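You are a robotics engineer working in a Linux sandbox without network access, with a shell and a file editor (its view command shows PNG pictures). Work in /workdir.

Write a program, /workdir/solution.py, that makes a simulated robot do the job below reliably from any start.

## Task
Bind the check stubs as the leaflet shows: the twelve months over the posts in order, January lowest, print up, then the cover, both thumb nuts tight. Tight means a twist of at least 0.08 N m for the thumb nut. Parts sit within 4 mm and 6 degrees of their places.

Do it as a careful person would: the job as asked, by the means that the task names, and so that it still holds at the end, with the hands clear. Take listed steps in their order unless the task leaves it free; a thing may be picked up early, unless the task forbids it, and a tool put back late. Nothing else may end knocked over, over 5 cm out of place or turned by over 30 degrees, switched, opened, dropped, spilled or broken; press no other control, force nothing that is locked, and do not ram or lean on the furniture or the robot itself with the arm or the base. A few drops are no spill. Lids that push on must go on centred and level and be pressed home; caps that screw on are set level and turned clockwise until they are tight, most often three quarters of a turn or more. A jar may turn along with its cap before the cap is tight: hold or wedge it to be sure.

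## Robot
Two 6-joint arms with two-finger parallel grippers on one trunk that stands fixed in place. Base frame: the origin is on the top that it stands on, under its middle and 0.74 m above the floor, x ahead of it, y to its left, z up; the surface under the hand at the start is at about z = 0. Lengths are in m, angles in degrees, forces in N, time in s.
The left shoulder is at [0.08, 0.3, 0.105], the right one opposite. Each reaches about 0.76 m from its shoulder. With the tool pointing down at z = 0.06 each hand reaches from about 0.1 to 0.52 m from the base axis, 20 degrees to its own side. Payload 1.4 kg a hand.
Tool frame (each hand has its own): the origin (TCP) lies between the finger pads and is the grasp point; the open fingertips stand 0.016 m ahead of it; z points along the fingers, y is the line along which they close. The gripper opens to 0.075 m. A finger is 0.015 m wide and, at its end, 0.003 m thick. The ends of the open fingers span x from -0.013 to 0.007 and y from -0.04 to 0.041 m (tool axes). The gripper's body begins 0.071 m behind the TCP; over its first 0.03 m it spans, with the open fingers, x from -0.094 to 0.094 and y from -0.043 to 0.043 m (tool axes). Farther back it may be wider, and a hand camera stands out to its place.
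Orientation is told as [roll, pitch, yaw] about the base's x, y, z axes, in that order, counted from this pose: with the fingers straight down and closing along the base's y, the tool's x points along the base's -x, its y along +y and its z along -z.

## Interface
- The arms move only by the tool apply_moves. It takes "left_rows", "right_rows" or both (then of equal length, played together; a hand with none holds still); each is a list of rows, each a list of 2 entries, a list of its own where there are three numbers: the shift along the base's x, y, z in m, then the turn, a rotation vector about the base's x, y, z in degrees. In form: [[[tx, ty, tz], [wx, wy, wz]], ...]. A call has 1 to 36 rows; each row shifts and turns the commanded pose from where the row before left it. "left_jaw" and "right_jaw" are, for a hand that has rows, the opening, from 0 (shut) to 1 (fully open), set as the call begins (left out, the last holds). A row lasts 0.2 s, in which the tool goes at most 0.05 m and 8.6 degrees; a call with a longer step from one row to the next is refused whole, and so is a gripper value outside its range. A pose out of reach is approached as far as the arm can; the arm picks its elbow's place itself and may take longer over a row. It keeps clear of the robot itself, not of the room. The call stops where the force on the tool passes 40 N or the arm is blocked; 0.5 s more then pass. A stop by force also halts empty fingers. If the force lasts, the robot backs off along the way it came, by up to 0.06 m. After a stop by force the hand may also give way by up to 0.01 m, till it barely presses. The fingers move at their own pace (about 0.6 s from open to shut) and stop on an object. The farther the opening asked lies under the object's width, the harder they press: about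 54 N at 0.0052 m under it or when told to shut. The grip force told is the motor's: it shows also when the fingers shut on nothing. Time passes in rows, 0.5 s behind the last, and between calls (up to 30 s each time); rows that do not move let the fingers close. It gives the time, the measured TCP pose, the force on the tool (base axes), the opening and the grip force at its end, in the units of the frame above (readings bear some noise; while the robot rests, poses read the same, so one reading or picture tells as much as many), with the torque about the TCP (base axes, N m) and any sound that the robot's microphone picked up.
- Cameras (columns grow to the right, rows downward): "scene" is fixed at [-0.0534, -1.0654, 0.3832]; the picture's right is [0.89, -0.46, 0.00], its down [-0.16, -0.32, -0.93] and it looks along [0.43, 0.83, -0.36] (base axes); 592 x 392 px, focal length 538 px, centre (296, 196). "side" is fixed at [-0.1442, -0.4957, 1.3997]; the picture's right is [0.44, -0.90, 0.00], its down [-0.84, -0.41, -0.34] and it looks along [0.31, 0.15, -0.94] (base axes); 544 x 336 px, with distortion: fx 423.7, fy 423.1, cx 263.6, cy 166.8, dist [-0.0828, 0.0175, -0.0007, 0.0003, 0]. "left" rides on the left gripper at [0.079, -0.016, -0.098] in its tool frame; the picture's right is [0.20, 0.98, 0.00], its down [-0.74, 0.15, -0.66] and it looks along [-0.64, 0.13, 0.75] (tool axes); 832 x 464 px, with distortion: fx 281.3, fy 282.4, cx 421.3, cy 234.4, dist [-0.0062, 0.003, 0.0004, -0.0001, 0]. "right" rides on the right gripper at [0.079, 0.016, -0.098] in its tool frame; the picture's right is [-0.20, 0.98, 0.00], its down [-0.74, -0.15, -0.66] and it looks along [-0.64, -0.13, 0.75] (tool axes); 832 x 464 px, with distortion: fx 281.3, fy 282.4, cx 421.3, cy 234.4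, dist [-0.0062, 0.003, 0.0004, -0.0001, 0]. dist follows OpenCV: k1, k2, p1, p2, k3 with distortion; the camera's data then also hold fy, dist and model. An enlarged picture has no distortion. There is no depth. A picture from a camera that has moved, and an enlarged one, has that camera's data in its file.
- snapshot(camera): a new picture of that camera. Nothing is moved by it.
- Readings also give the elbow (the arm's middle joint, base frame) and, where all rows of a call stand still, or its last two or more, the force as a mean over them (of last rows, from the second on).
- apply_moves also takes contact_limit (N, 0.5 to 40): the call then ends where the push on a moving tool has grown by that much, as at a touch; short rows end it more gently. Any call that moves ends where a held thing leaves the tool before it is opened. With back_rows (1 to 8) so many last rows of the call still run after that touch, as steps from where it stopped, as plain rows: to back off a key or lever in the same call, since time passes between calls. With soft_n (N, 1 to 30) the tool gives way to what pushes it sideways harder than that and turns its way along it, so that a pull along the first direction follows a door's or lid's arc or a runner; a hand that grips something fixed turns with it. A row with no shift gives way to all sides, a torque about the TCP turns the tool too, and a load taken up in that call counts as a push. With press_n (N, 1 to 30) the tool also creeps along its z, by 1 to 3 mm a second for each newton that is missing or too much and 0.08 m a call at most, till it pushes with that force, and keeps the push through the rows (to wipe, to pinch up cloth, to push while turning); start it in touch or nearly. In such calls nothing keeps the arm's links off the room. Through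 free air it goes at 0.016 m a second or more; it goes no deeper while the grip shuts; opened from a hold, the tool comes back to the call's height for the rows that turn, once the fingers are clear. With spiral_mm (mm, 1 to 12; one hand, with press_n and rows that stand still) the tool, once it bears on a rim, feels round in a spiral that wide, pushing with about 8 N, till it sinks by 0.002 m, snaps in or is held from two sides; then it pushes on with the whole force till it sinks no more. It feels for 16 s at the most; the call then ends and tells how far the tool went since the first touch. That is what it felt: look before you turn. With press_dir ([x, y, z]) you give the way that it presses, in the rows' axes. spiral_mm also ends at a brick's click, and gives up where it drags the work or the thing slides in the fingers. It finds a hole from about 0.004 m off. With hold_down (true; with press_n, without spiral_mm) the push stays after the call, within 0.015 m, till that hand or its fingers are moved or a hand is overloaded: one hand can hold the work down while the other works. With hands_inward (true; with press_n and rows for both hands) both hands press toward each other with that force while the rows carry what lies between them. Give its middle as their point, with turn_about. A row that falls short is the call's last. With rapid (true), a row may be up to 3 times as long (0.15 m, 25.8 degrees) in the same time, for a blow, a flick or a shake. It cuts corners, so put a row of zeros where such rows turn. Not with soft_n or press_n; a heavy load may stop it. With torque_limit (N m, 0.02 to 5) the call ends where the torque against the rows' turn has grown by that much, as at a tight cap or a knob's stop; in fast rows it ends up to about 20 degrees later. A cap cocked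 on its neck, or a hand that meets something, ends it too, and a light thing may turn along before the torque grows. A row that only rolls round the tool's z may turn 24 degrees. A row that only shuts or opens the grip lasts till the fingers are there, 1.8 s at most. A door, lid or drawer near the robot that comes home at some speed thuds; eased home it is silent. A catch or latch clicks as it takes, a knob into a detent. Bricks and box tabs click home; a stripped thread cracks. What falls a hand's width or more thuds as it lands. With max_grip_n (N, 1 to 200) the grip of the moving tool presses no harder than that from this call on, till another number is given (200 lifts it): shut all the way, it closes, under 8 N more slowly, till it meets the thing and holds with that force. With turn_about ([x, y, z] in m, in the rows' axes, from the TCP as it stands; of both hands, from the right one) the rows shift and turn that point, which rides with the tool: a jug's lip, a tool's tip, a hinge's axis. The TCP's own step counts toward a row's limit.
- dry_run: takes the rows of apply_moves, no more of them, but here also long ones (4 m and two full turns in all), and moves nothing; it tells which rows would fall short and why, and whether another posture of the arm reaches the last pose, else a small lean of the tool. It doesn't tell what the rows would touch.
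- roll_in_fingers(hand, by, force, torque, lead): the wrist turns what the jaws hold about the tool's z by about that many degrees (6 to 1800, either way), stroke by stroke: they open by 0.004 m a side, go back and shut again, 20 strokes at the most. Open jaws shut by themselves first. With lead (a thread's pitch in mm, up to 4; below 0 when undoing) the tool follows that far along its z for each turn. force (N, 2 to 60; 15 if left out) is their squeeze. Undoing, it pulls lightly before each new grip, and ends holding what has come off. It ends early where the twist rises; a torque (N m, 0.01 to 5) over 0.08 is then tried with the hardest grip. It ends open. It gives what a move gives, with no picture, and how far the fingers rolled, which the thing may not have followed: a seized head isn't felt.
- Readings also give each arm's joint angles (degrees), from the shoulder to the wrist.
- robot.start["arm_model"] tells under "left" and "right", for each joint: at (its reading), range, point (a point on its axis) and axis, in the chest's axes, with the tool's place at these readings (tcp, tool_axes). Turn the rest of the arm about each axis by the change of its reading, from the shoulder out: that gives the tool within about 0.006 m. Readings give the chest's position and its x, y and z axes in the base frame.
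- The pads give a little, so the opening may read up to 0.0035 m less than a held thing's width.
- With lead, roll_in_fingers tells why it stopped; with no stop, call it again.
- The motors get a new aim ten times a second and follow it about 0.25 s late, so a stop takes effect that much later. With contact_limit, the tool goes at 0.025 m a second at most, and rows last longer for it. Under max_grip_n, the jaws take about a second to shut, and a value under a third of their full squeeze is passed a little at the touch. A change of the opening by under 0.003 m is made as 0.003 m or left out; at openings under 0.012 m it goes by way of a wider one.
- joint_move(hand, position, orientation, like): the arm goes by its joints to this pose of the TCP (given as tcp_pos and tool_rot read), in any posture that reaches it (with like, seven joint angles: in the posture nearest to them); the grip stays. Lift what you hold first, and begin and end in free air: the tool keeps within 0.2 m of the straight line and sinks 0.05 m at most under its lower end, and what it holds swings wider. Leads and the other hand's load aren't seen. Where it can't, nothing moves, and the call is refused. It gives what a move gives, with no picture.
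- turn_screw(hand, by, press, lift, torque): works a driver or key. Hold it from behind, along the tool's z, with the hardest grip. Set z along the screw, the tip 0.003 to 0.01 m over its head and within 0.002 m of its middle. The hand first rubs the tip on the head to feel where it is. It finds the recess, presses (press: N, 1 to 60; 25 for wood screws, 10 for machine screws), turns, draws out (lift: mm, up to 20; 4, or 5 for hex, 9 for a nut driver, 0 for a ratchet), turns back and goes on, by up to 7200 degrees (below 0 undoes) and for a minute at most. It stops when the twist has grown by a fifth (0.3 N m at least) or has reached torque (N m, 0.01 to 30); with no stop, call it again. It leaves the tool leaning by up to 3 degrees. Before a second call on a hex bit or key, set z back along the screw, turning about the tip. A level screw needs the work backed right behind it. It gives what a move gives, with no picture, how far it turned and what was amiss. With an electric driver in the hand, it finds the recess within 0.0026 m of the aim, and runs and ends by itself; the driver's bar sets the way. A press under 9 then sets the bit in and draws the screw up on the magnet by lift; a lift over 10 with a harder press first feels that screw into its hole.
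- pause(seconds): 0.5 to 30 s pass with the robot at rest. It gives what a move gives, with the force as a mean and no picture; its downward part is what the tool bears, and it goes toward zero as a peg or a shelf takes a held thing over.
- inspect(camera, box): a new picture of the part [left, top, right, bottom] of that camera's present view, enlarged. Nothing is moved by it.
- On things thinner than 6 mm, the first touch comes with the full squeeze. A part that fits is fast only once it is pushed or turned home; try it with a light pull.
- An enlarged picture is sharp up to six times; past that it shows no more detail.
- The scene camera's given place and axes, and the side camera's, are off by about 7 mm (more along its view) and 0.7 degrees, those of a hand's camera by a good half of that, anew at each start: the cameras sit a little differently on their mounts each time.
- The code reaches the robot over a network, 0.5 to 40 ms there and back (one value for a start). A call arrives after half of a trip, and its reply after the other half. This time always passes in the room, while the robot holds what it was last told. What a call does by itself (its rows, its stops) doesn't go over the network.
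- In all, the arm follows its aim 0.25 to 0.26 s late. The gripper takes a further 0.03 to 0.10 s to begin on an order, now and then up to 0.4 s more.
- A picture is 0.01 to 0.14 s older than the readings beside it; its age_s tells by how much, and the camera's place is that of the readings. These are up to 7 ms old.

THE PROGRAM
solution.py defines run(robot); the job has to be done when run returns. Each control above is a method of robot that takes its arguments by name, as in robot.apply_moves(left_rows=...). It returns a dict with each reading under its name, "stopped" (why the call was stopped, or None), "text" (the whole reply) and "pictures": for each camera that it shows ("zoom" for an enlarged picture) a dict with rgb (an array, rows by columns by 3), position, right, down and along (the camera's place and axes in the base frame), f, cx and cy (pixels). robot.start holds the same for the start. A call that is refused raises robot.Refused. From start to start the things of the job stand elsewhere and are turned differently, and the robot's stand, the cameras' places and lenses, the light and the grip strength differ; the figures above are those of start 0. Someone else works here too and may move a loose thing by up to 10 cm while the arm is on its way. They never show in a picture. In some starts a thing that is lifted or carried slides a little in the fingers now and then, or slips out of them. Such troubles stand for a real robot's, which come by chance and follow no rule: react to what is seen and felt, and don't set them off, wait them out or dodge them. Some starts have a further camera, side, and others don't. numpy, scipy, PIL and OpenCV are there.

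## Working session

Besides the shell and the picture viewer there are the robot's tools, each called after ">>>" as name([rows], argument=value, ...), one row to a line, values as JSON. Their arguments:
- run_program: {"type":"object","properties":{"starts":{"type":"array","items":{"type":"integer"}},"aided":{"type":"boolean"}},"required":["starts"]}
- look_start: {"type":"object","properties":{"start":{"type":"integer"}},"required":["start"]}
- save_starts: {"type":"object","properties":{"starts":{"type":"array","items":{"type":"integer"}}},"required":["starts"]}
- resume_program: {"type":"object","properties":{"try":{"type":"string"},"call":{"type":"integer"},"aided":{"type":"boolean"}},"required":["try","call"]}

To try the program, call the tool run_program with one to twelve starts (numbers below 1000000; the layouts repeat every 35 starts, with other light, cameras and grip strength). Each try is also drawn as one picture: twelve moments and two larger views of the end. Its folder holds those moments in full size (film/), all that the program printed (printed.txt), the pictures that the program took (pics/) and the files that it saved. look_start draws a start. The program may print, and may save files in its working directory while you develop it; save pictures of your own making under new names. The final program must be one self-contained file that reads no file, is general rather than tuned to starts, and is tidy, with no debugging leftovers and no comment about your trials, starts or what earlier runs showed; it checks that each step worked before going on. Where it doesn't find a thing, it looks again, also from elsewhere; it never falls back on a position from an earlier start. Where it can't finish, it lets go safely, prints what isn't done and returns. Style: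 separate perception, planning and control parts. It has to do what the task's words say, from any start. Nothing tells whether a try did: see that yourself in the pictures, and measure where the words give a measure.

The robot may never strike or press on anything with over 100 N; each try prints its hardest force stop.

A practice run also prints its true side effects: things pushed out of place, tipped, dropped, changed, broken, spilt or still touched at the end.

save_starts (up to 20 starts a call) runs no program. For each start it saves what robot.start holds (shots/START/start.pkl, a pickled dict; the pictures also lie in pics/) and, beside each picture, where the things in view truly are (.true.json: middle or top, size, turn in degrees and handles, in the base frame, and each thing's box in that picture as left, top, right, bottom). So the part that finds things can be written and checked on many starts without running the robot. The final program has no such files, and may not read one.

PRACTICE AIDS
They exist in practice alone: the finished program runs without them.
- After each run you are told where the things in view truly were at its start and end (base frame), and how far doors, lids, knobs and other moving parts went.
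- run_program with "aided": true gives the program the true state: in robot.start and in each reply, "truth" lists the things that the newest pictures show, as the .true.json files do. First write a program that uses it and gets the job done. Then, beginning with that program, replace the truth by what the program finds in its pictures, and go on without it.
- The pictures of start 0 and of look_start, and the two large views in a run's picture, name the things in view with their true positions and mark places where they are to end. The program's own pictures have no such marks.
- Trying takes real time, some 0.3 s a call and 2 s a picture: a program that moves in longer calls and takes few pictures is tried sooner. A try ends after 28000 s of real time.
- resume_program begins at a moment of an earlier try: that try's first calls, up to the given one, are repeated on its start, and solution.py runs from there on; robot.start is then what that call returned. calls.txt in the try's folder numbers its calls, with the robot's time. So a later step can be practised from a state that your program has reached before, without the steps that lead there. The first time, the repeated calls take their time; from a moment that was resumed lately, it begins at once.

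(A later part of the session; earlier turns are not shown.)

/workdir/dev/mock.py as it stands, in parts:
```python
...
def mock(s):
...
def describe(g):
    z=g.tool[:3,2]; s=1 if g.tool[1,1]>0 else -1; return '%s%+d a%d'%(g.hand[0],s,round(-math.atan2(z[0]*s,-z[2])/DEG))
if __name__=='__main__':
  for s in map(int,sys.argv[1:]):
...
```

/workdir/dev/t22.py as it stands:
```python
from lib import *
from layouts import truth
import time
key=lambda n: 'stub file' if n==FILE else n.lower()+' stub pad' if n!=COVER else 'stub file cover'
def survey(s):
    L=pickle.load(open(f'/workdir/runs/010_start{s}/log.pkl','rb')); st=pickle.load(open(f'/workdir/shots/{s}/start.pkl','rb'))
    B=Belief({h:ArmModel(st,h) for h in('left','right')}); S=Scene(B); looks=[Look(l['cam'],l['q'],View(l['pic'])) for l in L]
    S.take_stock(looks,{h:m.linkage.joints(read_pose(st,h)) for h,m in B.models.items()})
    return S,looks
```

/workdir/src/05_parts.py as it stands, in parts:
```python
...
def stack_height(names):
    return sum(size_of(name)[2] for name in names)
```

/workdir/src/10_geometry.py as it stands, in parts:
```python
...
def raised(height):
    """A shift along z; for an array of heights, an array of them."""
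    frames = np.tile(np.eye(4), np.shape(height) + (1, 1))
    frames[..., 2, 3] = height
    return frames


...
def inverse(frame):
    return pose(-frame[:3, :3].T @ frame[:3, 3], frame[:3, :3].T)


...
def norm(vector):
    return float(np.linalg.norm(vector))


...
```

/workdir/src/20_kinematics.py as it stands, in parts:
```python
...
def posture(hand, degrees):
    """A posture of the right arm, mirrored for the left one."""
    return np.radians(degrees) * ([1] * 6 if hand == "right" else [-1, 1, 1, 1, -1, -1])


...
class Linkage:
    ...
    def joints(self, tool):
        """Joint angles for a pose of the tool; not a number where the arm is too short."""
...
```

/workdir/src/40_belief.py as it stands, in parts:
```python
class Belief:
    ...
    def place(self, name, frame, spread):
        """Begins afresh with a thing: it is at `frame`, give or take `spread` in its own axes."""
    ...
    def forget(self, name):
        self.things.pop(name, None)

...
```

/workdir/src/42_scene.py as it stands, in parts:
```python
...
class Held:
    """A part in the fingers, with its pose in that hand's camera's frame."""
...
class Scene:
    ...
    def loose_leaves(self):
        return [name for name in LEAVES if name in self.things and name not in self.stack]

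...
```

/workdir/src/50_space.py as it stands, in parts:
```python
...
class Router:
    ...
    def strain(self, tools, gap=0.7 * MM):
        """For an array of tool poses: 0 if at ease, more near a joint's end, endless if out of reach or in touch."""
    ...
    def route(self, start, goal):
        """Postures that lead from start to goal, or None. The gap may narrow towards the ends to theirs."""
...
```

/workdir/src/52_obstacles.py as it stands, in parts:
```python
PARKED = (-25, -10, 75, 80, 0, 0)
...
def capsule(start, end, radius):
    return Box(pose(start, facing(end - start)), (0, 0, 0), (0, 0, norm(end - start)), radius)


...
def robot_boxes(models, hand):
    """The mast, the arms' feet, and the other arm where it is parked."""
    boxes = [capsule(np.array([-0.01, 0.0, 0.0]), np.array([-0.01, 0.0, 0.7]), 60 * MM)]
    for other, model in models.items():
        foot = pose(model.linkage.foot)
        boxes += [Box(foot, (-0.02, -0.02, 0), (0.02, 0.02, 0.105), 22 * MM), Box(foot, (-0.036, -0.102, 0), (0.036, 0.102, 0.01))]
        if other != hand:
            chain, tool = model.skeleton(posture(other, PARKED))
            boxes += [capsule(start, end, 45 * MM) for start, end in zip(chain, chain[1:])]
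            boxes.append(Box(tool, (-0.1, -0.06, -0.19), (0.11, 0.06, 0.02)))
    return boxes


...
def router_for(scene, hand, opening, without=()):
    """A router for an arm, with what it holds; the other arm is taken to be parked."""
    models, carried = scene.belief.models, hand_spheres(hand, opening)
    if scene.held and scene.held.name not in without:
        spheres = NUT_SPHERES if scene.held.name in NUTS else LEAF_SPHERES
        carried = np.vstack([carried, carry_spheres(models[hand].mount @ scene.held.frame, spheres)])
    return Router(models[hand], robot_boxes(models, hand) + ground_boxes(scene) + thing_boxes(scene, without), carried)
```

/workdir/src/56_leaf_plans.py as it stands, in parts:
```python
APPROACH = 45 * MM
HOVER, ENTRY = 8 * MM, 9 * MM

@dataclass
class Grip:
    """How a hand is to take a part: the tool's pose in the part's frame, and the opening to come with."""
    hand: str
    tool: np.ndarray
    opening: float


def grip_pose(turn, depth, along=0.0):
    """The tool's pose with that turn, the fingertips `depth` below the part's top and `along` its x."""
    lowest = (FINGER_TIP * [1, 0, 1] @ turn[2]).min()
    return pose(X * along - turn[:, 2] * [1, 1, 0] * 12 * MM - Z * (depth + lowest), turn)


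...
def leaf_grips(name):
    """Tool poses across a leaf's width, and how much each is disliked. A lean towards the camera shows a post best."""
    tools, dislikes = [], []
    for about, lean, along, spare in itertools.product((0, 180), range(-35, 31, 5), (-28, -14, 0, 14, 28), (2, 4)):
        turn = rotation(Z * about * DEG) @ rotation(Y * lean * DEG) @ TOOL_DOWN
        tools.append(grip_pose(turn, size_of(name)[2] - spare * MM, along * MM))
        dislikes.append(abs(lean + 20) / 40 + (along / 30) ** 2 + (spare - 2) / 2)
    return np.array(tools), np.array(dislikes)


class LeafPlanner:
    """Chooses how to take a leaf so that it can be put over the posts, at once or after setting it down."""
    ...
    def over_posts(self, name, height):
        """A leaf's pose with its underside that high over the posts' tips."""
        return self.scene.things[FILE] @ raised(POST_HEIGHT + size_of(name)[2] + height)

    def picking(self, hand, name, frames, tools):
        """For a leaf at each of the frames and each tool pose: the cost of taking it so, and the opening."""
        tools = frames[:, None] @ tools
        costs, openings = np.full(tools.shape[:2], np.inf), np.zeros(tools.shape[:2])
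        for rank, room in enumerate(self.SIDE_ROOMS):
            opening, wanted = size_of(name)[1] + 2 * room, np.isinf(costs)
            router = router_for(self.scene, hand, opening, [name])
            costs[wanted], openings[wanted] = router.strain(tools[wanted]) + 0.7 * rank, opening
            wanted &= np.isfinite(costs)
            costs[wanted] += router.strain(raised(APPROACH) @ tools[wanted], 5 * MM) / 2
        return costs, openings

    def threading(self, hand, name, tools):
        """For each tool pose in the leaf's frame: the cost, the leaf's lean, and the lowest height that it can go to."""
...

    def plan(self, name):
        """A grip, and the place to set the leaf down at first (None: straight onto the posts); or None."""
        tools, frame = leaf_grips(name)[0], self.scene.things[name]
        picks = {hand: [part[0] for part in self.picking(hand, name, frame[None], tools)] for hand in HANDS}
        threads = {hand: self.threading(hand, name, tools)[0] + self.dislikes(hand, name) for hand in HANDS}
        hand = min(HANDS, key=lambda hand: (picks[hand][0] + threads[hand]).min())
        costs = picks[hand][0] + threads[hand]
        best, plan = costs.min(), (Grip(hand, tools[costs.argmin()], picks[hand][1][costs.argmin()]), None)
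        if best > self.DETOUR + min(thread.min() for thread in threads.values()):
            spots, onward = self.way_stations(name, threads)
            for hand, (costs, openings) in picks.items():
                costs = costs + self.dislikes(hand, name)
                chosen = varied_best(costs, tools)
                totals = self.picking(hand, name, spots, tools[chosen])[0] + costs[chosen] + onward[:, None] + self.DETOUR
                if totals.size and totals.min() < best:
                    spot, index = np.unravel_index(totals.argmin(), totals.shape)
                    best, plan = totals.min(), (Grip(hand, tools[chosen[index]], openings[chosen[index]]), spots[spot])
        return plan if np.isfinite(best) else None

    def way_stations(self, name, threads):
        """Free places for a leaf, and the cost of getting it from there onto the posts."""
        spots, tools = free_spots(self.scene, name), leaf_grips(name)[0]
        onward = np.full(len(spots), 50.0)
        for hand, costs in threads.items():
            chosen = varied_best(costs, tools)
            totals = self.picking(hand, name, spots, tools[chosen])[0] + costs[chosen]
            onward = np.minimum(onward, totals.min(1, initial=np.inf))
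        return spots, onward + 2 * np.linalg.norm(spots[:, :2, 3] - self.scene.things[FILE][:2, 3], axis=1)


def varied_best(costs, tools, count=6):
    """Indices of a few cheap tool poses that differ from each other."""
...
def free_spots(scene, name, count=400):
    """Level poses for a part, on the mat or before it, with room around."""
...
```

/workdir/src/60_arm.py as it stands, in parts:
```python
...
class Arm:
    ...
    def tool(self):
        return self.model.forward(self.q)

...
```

View /workdir/dev/m.png

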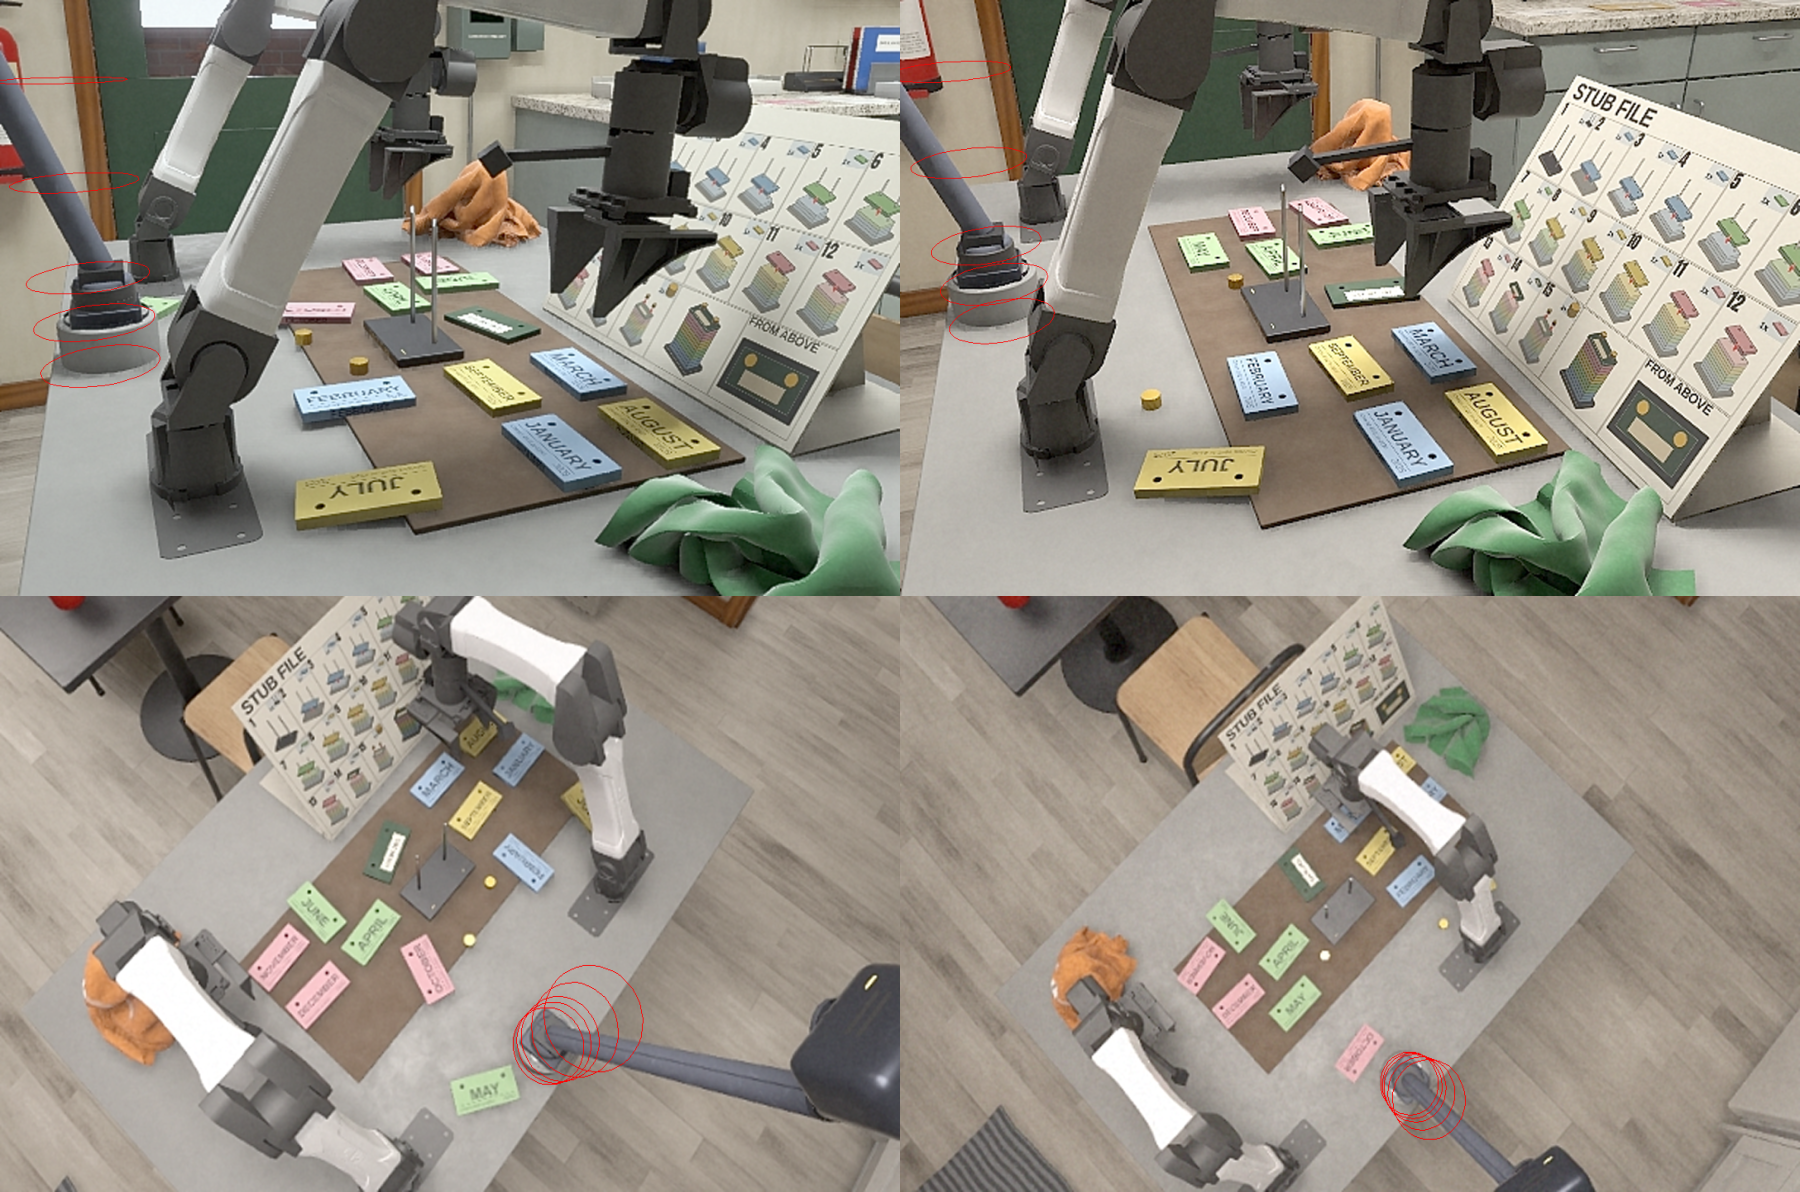

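```bash
cd /workdir; python3 - <<'E'
def sub(f,a,b):
    s=open(f).read(); assert a in s,(f,a); open(f,'w').write(s.replace(a,b))
sub('src/52_obstacles.py','''    boxes = [capsule(np.array([-0.01, 0.0, 0.0]), np.array([-0.01, 0.0, 0.7]), 60 * MM)]
''','''    boxes = [capsule(Z * 0, Z * 0.06, 57 * MM), capsule(Z * 0.09, np.array([-0.1, 0.0, 0.7]), 40 * MM)]
''')
f='src/56_leaf_plans.py'
sub(f,'(-28, -14, 0, 14, 28)','range(-42, 43, 14)')
sub(f,'router.strain(raised(APPROACH) @ tools[wanted], 5 * MM)','router.strain(raised(APPROACH) @ tools[wanted], 3 * MM)')
sub(f,'''    def plan(self, name):
        """A grip, and the place to set the leaf down at first (None: straight onto the posts); or None."""
        tools, frame = leaf_grips(name)[0], self.scene.things[name]
        picks = {hand: [part[0] for part in self.picking(hand, name, frame[None], tools)] for hand in HANDS}
        threads = {hand: self.threading(hand, name, tools)[0] + self.dislikes(hand, name) for hand in HANDS}
        hand = min(HANDS, key=lambda hand: (picks[hand][0] + threads[hand]).min())
        costs = picks[hand][0] + threads[hand]
        best, plan = costs.min(), (Grip(hand, tools[costs.argmin()], picks[hand][1][costs.argmin()]), None)
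        if best > self.DETOUR + min(thread.min() for thread in threads.values()):
            spots, onward = self.way_stations(name, threads)
            for hand, (costs, openings) in picks.items():
                costs = costs + self.dislikes(hand, name)
                chosen = varied_best(costs, tools)
                totals = self.picking(hand, name, spots, tools[chosen])[0] + costs[chosen] + onward[:, None] + self.DETOUR
                if totals.size and totals.min() < best:
                    spot, index = np.unravel_index(totals.argmin(), totals.shape)
                    best, plan = totals.min(), (Grip(hand, tools[chosen[index]], openings[chosen[index]]), spots[spot])
        return plan if np.isfinite(best) else None

    def way_stations(self, name, threads):
        """Free places for a leaf, and the cost of getting it from there onto the posts."""
        spots, tools = free_spots(self.scene, name), leaf_grips(name)[0]
        onward = np.full(len(spots), 50.0)
        for hand, costs in threads.items():
            chosen = varied_best(costs, tools)
            totals = self.picking(hand, name, spots, tools[chosen])[0] + costs[chosen]
            onward = np.minimum(onward, totals.min(1, initial=np.inf))
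        return spots, onward + 2 * np.linalg.norm(spots[:, :2, 3] - self.scene.things[FILE][:2, 3], axis=1)
''','''    def at_turn_of(self, name):
        """A planner for the time when all the leaves before this one are on the posts."""
        later = copy.copy(self)
        later.scene = copy.copy(self.scene)
        later.scene.stack = list(LEAVES[:LEAVES.index(name)])
        return later

    def direct(self, name):
        """The best way to take a leaf straight onto the posts."""
        tools, best = leaf_grips(name)[0], Move()
        for hand in HANDS:
            (costs,), (openings,) = self.picking(hand, name, self.scene.things[name][None], tools)
            costs += self.threading(hand, name, tools)[0] + self.dislikes(hand, name)
            if costs.min() < best.cost:
                best = Move(costs.min(), Grip(hand, tools[costs.argmin()], openings[costs.argmin()]))
        return best

    def detour(self, name):
        """The best way to take a leaf now to a place from which it can go onto the posts when its turn comes."""
        tools, best = leaf_grips(name)[0], Move()
        spots = free_spots(self.scene, name)
        onward = self.at_turn_of(name).onward(name, spots)
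        for hand in HANDS:
            (costs,), (openings,) = self.picking(hand, name, self.scene.things[name][None], tools)
            costs += self.dislikes(hand, name)
            chosen = varied_best(costs, tools)
            totals = self.picking(hand, name, spots, tools[chosen])[0] + costs[chosen] + onward[:, None] + self.DETOUR
            if totals.min(initial=np.inf) < best.cost:
                spot, index = np.unravel_index(totals.argmin(), totals.shape)
                best = Move(totals.min(), Grip(hand, tools[chosen[index]], openings[chosen[index]]), spots[spot])
        return best

    def onward(self, name, spots):
        """The cost of getting a leaf from each of these places onto the posts."""
        tools, onward = leaf_grips(name)[0], np.full(len(spots), 50.0)
        for hand in HANDS:
            costs = self.threading(hand, name, tools)[0] + self.dislikes(hand, name)
            chosen = varied_best(costs, tools)
            totals = self.picking(hand, name, spots, tools[chosen])[0] + costs[chosen]
            onward = np.minimum(onward, totals.min(1, initial=np.inf))
        return onward + np.linalg.norm(spots[:, :2, 3] - self.scene.things[FILE][:2, 3], axis=1)

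    def plan(self, name):
        direct = self.direct(name)
        return direct if direct.cost < self.DETOUR + 1 else min(direct, self.detour(name), key=lambda move: move.cost)

    def ease(self, name):
        """The least cost at which a leaf can be taken up at all."""
        tools, dislikes = leaf_grips(name)
        return min((self.picking(hand, name, self.scene.things[name][None], tools)[0] + dislikes).min() for hand in HANDS)

    def precaution(self, name):
        """A move that takes a leaf away while it can be, if the growing stack would wall it in; else None."""
        later = self.at_turn_of(name).ease(name)
        if later > self.DETOUR and self.ease(name) < later - 0.5:
            move = self.detour(name)
            return move if move.cost < 50 else None
        return None
''')
sub(f,'def grip_pose(','''@dataclass
class Move:
    """A grip, and the place to set the part down at; without a place it goes to the file."""
    cost: float = math.inf
    grip: Grip = None
    spot: np.ndarray = None


def grip_pose(''')
s=open('dev/mock.py').read()
s=s[:s.index("if __name__")]+'''def act(S,P,n,mv):
    g,spot=mv.grip,mv.spot; m=S.belief.models[g.hand]; a=m.joints(raised(APPROACH)@S.things[n]@g.tool); txt=''
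    if router_for(S,g.hand,g.opening).route(posture(g.hand,PARKED),a) is None: txt+=' NOROUTE1'
    c,lean,low=P.threading(g.hand,n,g.tool[None]); b=m.joints((P.over_posts(n,HOVER)@lean[0] if spot is None else raised(APPROACH)@spot)@g.tool)
    S.belief.forget(n); S.held=Held(n,inverse(g.tool@m.mount))
    if router_for(S,g.hand,.052).route(a,b) is None: txt+=' NOROUTE2'
    S.held=None; txt+=' '+describe(g)+' u%d'%(g.tool[0,3]/MM)
    if spot is None: return txt+' c%.1f f%d'%(mv.cost,(low[0]+POST_HEIGHT-stack_height(S.stack))/MM)
    S.belief.place(n,spot,np.zeros(6)); return txt+' >'
if __name__=='__main__':
  for s in map(int,sys.argv[1:]):
    S,st=mock(s); P=LeafPlanner(S); out=[]; t=time.time()
    for n in LEAVES:
        for o in S.loose_leaves():
            mv=o!=n and P.precaution(o)
            if mv: out.append('EARLY '+o[:3]+act(S,P,o,mv))
        txt=n[:3]
        if n not in S.things: S.stack.append(n); continue
        for k in range(3):
            mv=P.plan(n)
            if mv.grip is None: txt+=' NONE'; break
            txt+=act(S,P,n,mv)
            if mv.spot is None: break
        S.stack.append(n); out.append(txt)
    print(s,'%.0fs'%(time.time()-t),' | '.join(out),flush=True)
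'''
open('dev/mock.py','w').write(s)
E
cd dev; cat > mockall.sh <<'E'
cd /workdir/dev; (python3 mock.py $(seq 0 2 34) > a.txt &  python3 mock.py $(seq 1 2 33) > b.txt; wait); sort -n a.txt b.txt > all.txt; python3 - <<'F'
import re
for l in open('/workdir/dev/all.txt'):
    p=l.strip().split(' | '); print(' '.join(p[0].split()[:2]),'re',l.count('>'),'maxc',max(map(float,re.findall(r' c([\d.]+|inf)',l))),'fall',max(map(int,re.findall(r' f(\d+)',l))),[x for x in p if 'NO' in x.replace('NOV','') or x.count('>')>1 or 'EARLY' in x])
F
E
bash mockall.sh
```

```text
0 3s re 0 maxc 3.7 fall 62 []
1 5s re 2 maxc 0.7 fall 55 ['1 5s EARLY COV r-1 a-15 u-10 >']
2 4s re 1 maxc 1.9 fall 74 []
3 6s re 2 maxc 0.6 fall 62 []
4 4s re 1 maxc 2.4 fall 55 []
5 3s re 0 maxc 1.0 fall 62 []
6 4s re 0 maxc 1.9 fall 62 []
7 5s re 1 maxc 0.3 fall 55 []
8 6s re 2 maxc 1.4 fall 55 ['8 6s EARLY COV r+1 a-20 u37 >']
9 5s re 1 maxc 1.4 fall 55 []
10 4s re 0 maxc 3.0 fall 55 []
11 5s re 1 maxc 2.9 fall 60 ['11 5s EARLY COV l+1 a-5 u26 >']
12 4s re 0 maxc 2.1 fall 55 []
13 4s re 0 maxc 1.4 fall 60 []
14 6s re 2 maxc 0.4 fall 55 []
15 8s re 6 maxc 1.0 fall 55 []
16 4s re 0 maxc 2.8 fall 55 []
17 5s re 1 maxc 1.8 fall 55 ['17 5s EARLY OCT l+1 a5 u1 >']
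18 5s re 1 maxc 0.4 fall 55 []
19 6s re 2 maxc 1.9 fall 74 []
20 6s re 2 maxc 0.6 fall 62 []
21 4s re 0 maxc 2.0 fall 62 []
22 4s re 0 maxc 2.8 fall 62 []
23 4s re 0 maxc 1.8 fall 55 []
24 4s re 0 maxc 3.4 fall 80 []
25 4s re 0 maxc 0.5 fall 60 []
26 6s re 2 maxc 0.4 fall 60 []
27 4s re 0 maxc 0.7 fall 55 []
28 5s re 1 maxc 0.4 fall 55 []
29 4s re 1 maxc 0.8 fall 60 []
30 4s re 1 maxc 0.4 fall 55 []
31 3s re 0 maxc 2.8 fall 62 []
32 4s re 0 maxc 1.9 fall 74 []
33 5s re 1 maxc 1.9 fall 74 []
34 6s re 2 maxc 3.2 fall 74 []
```

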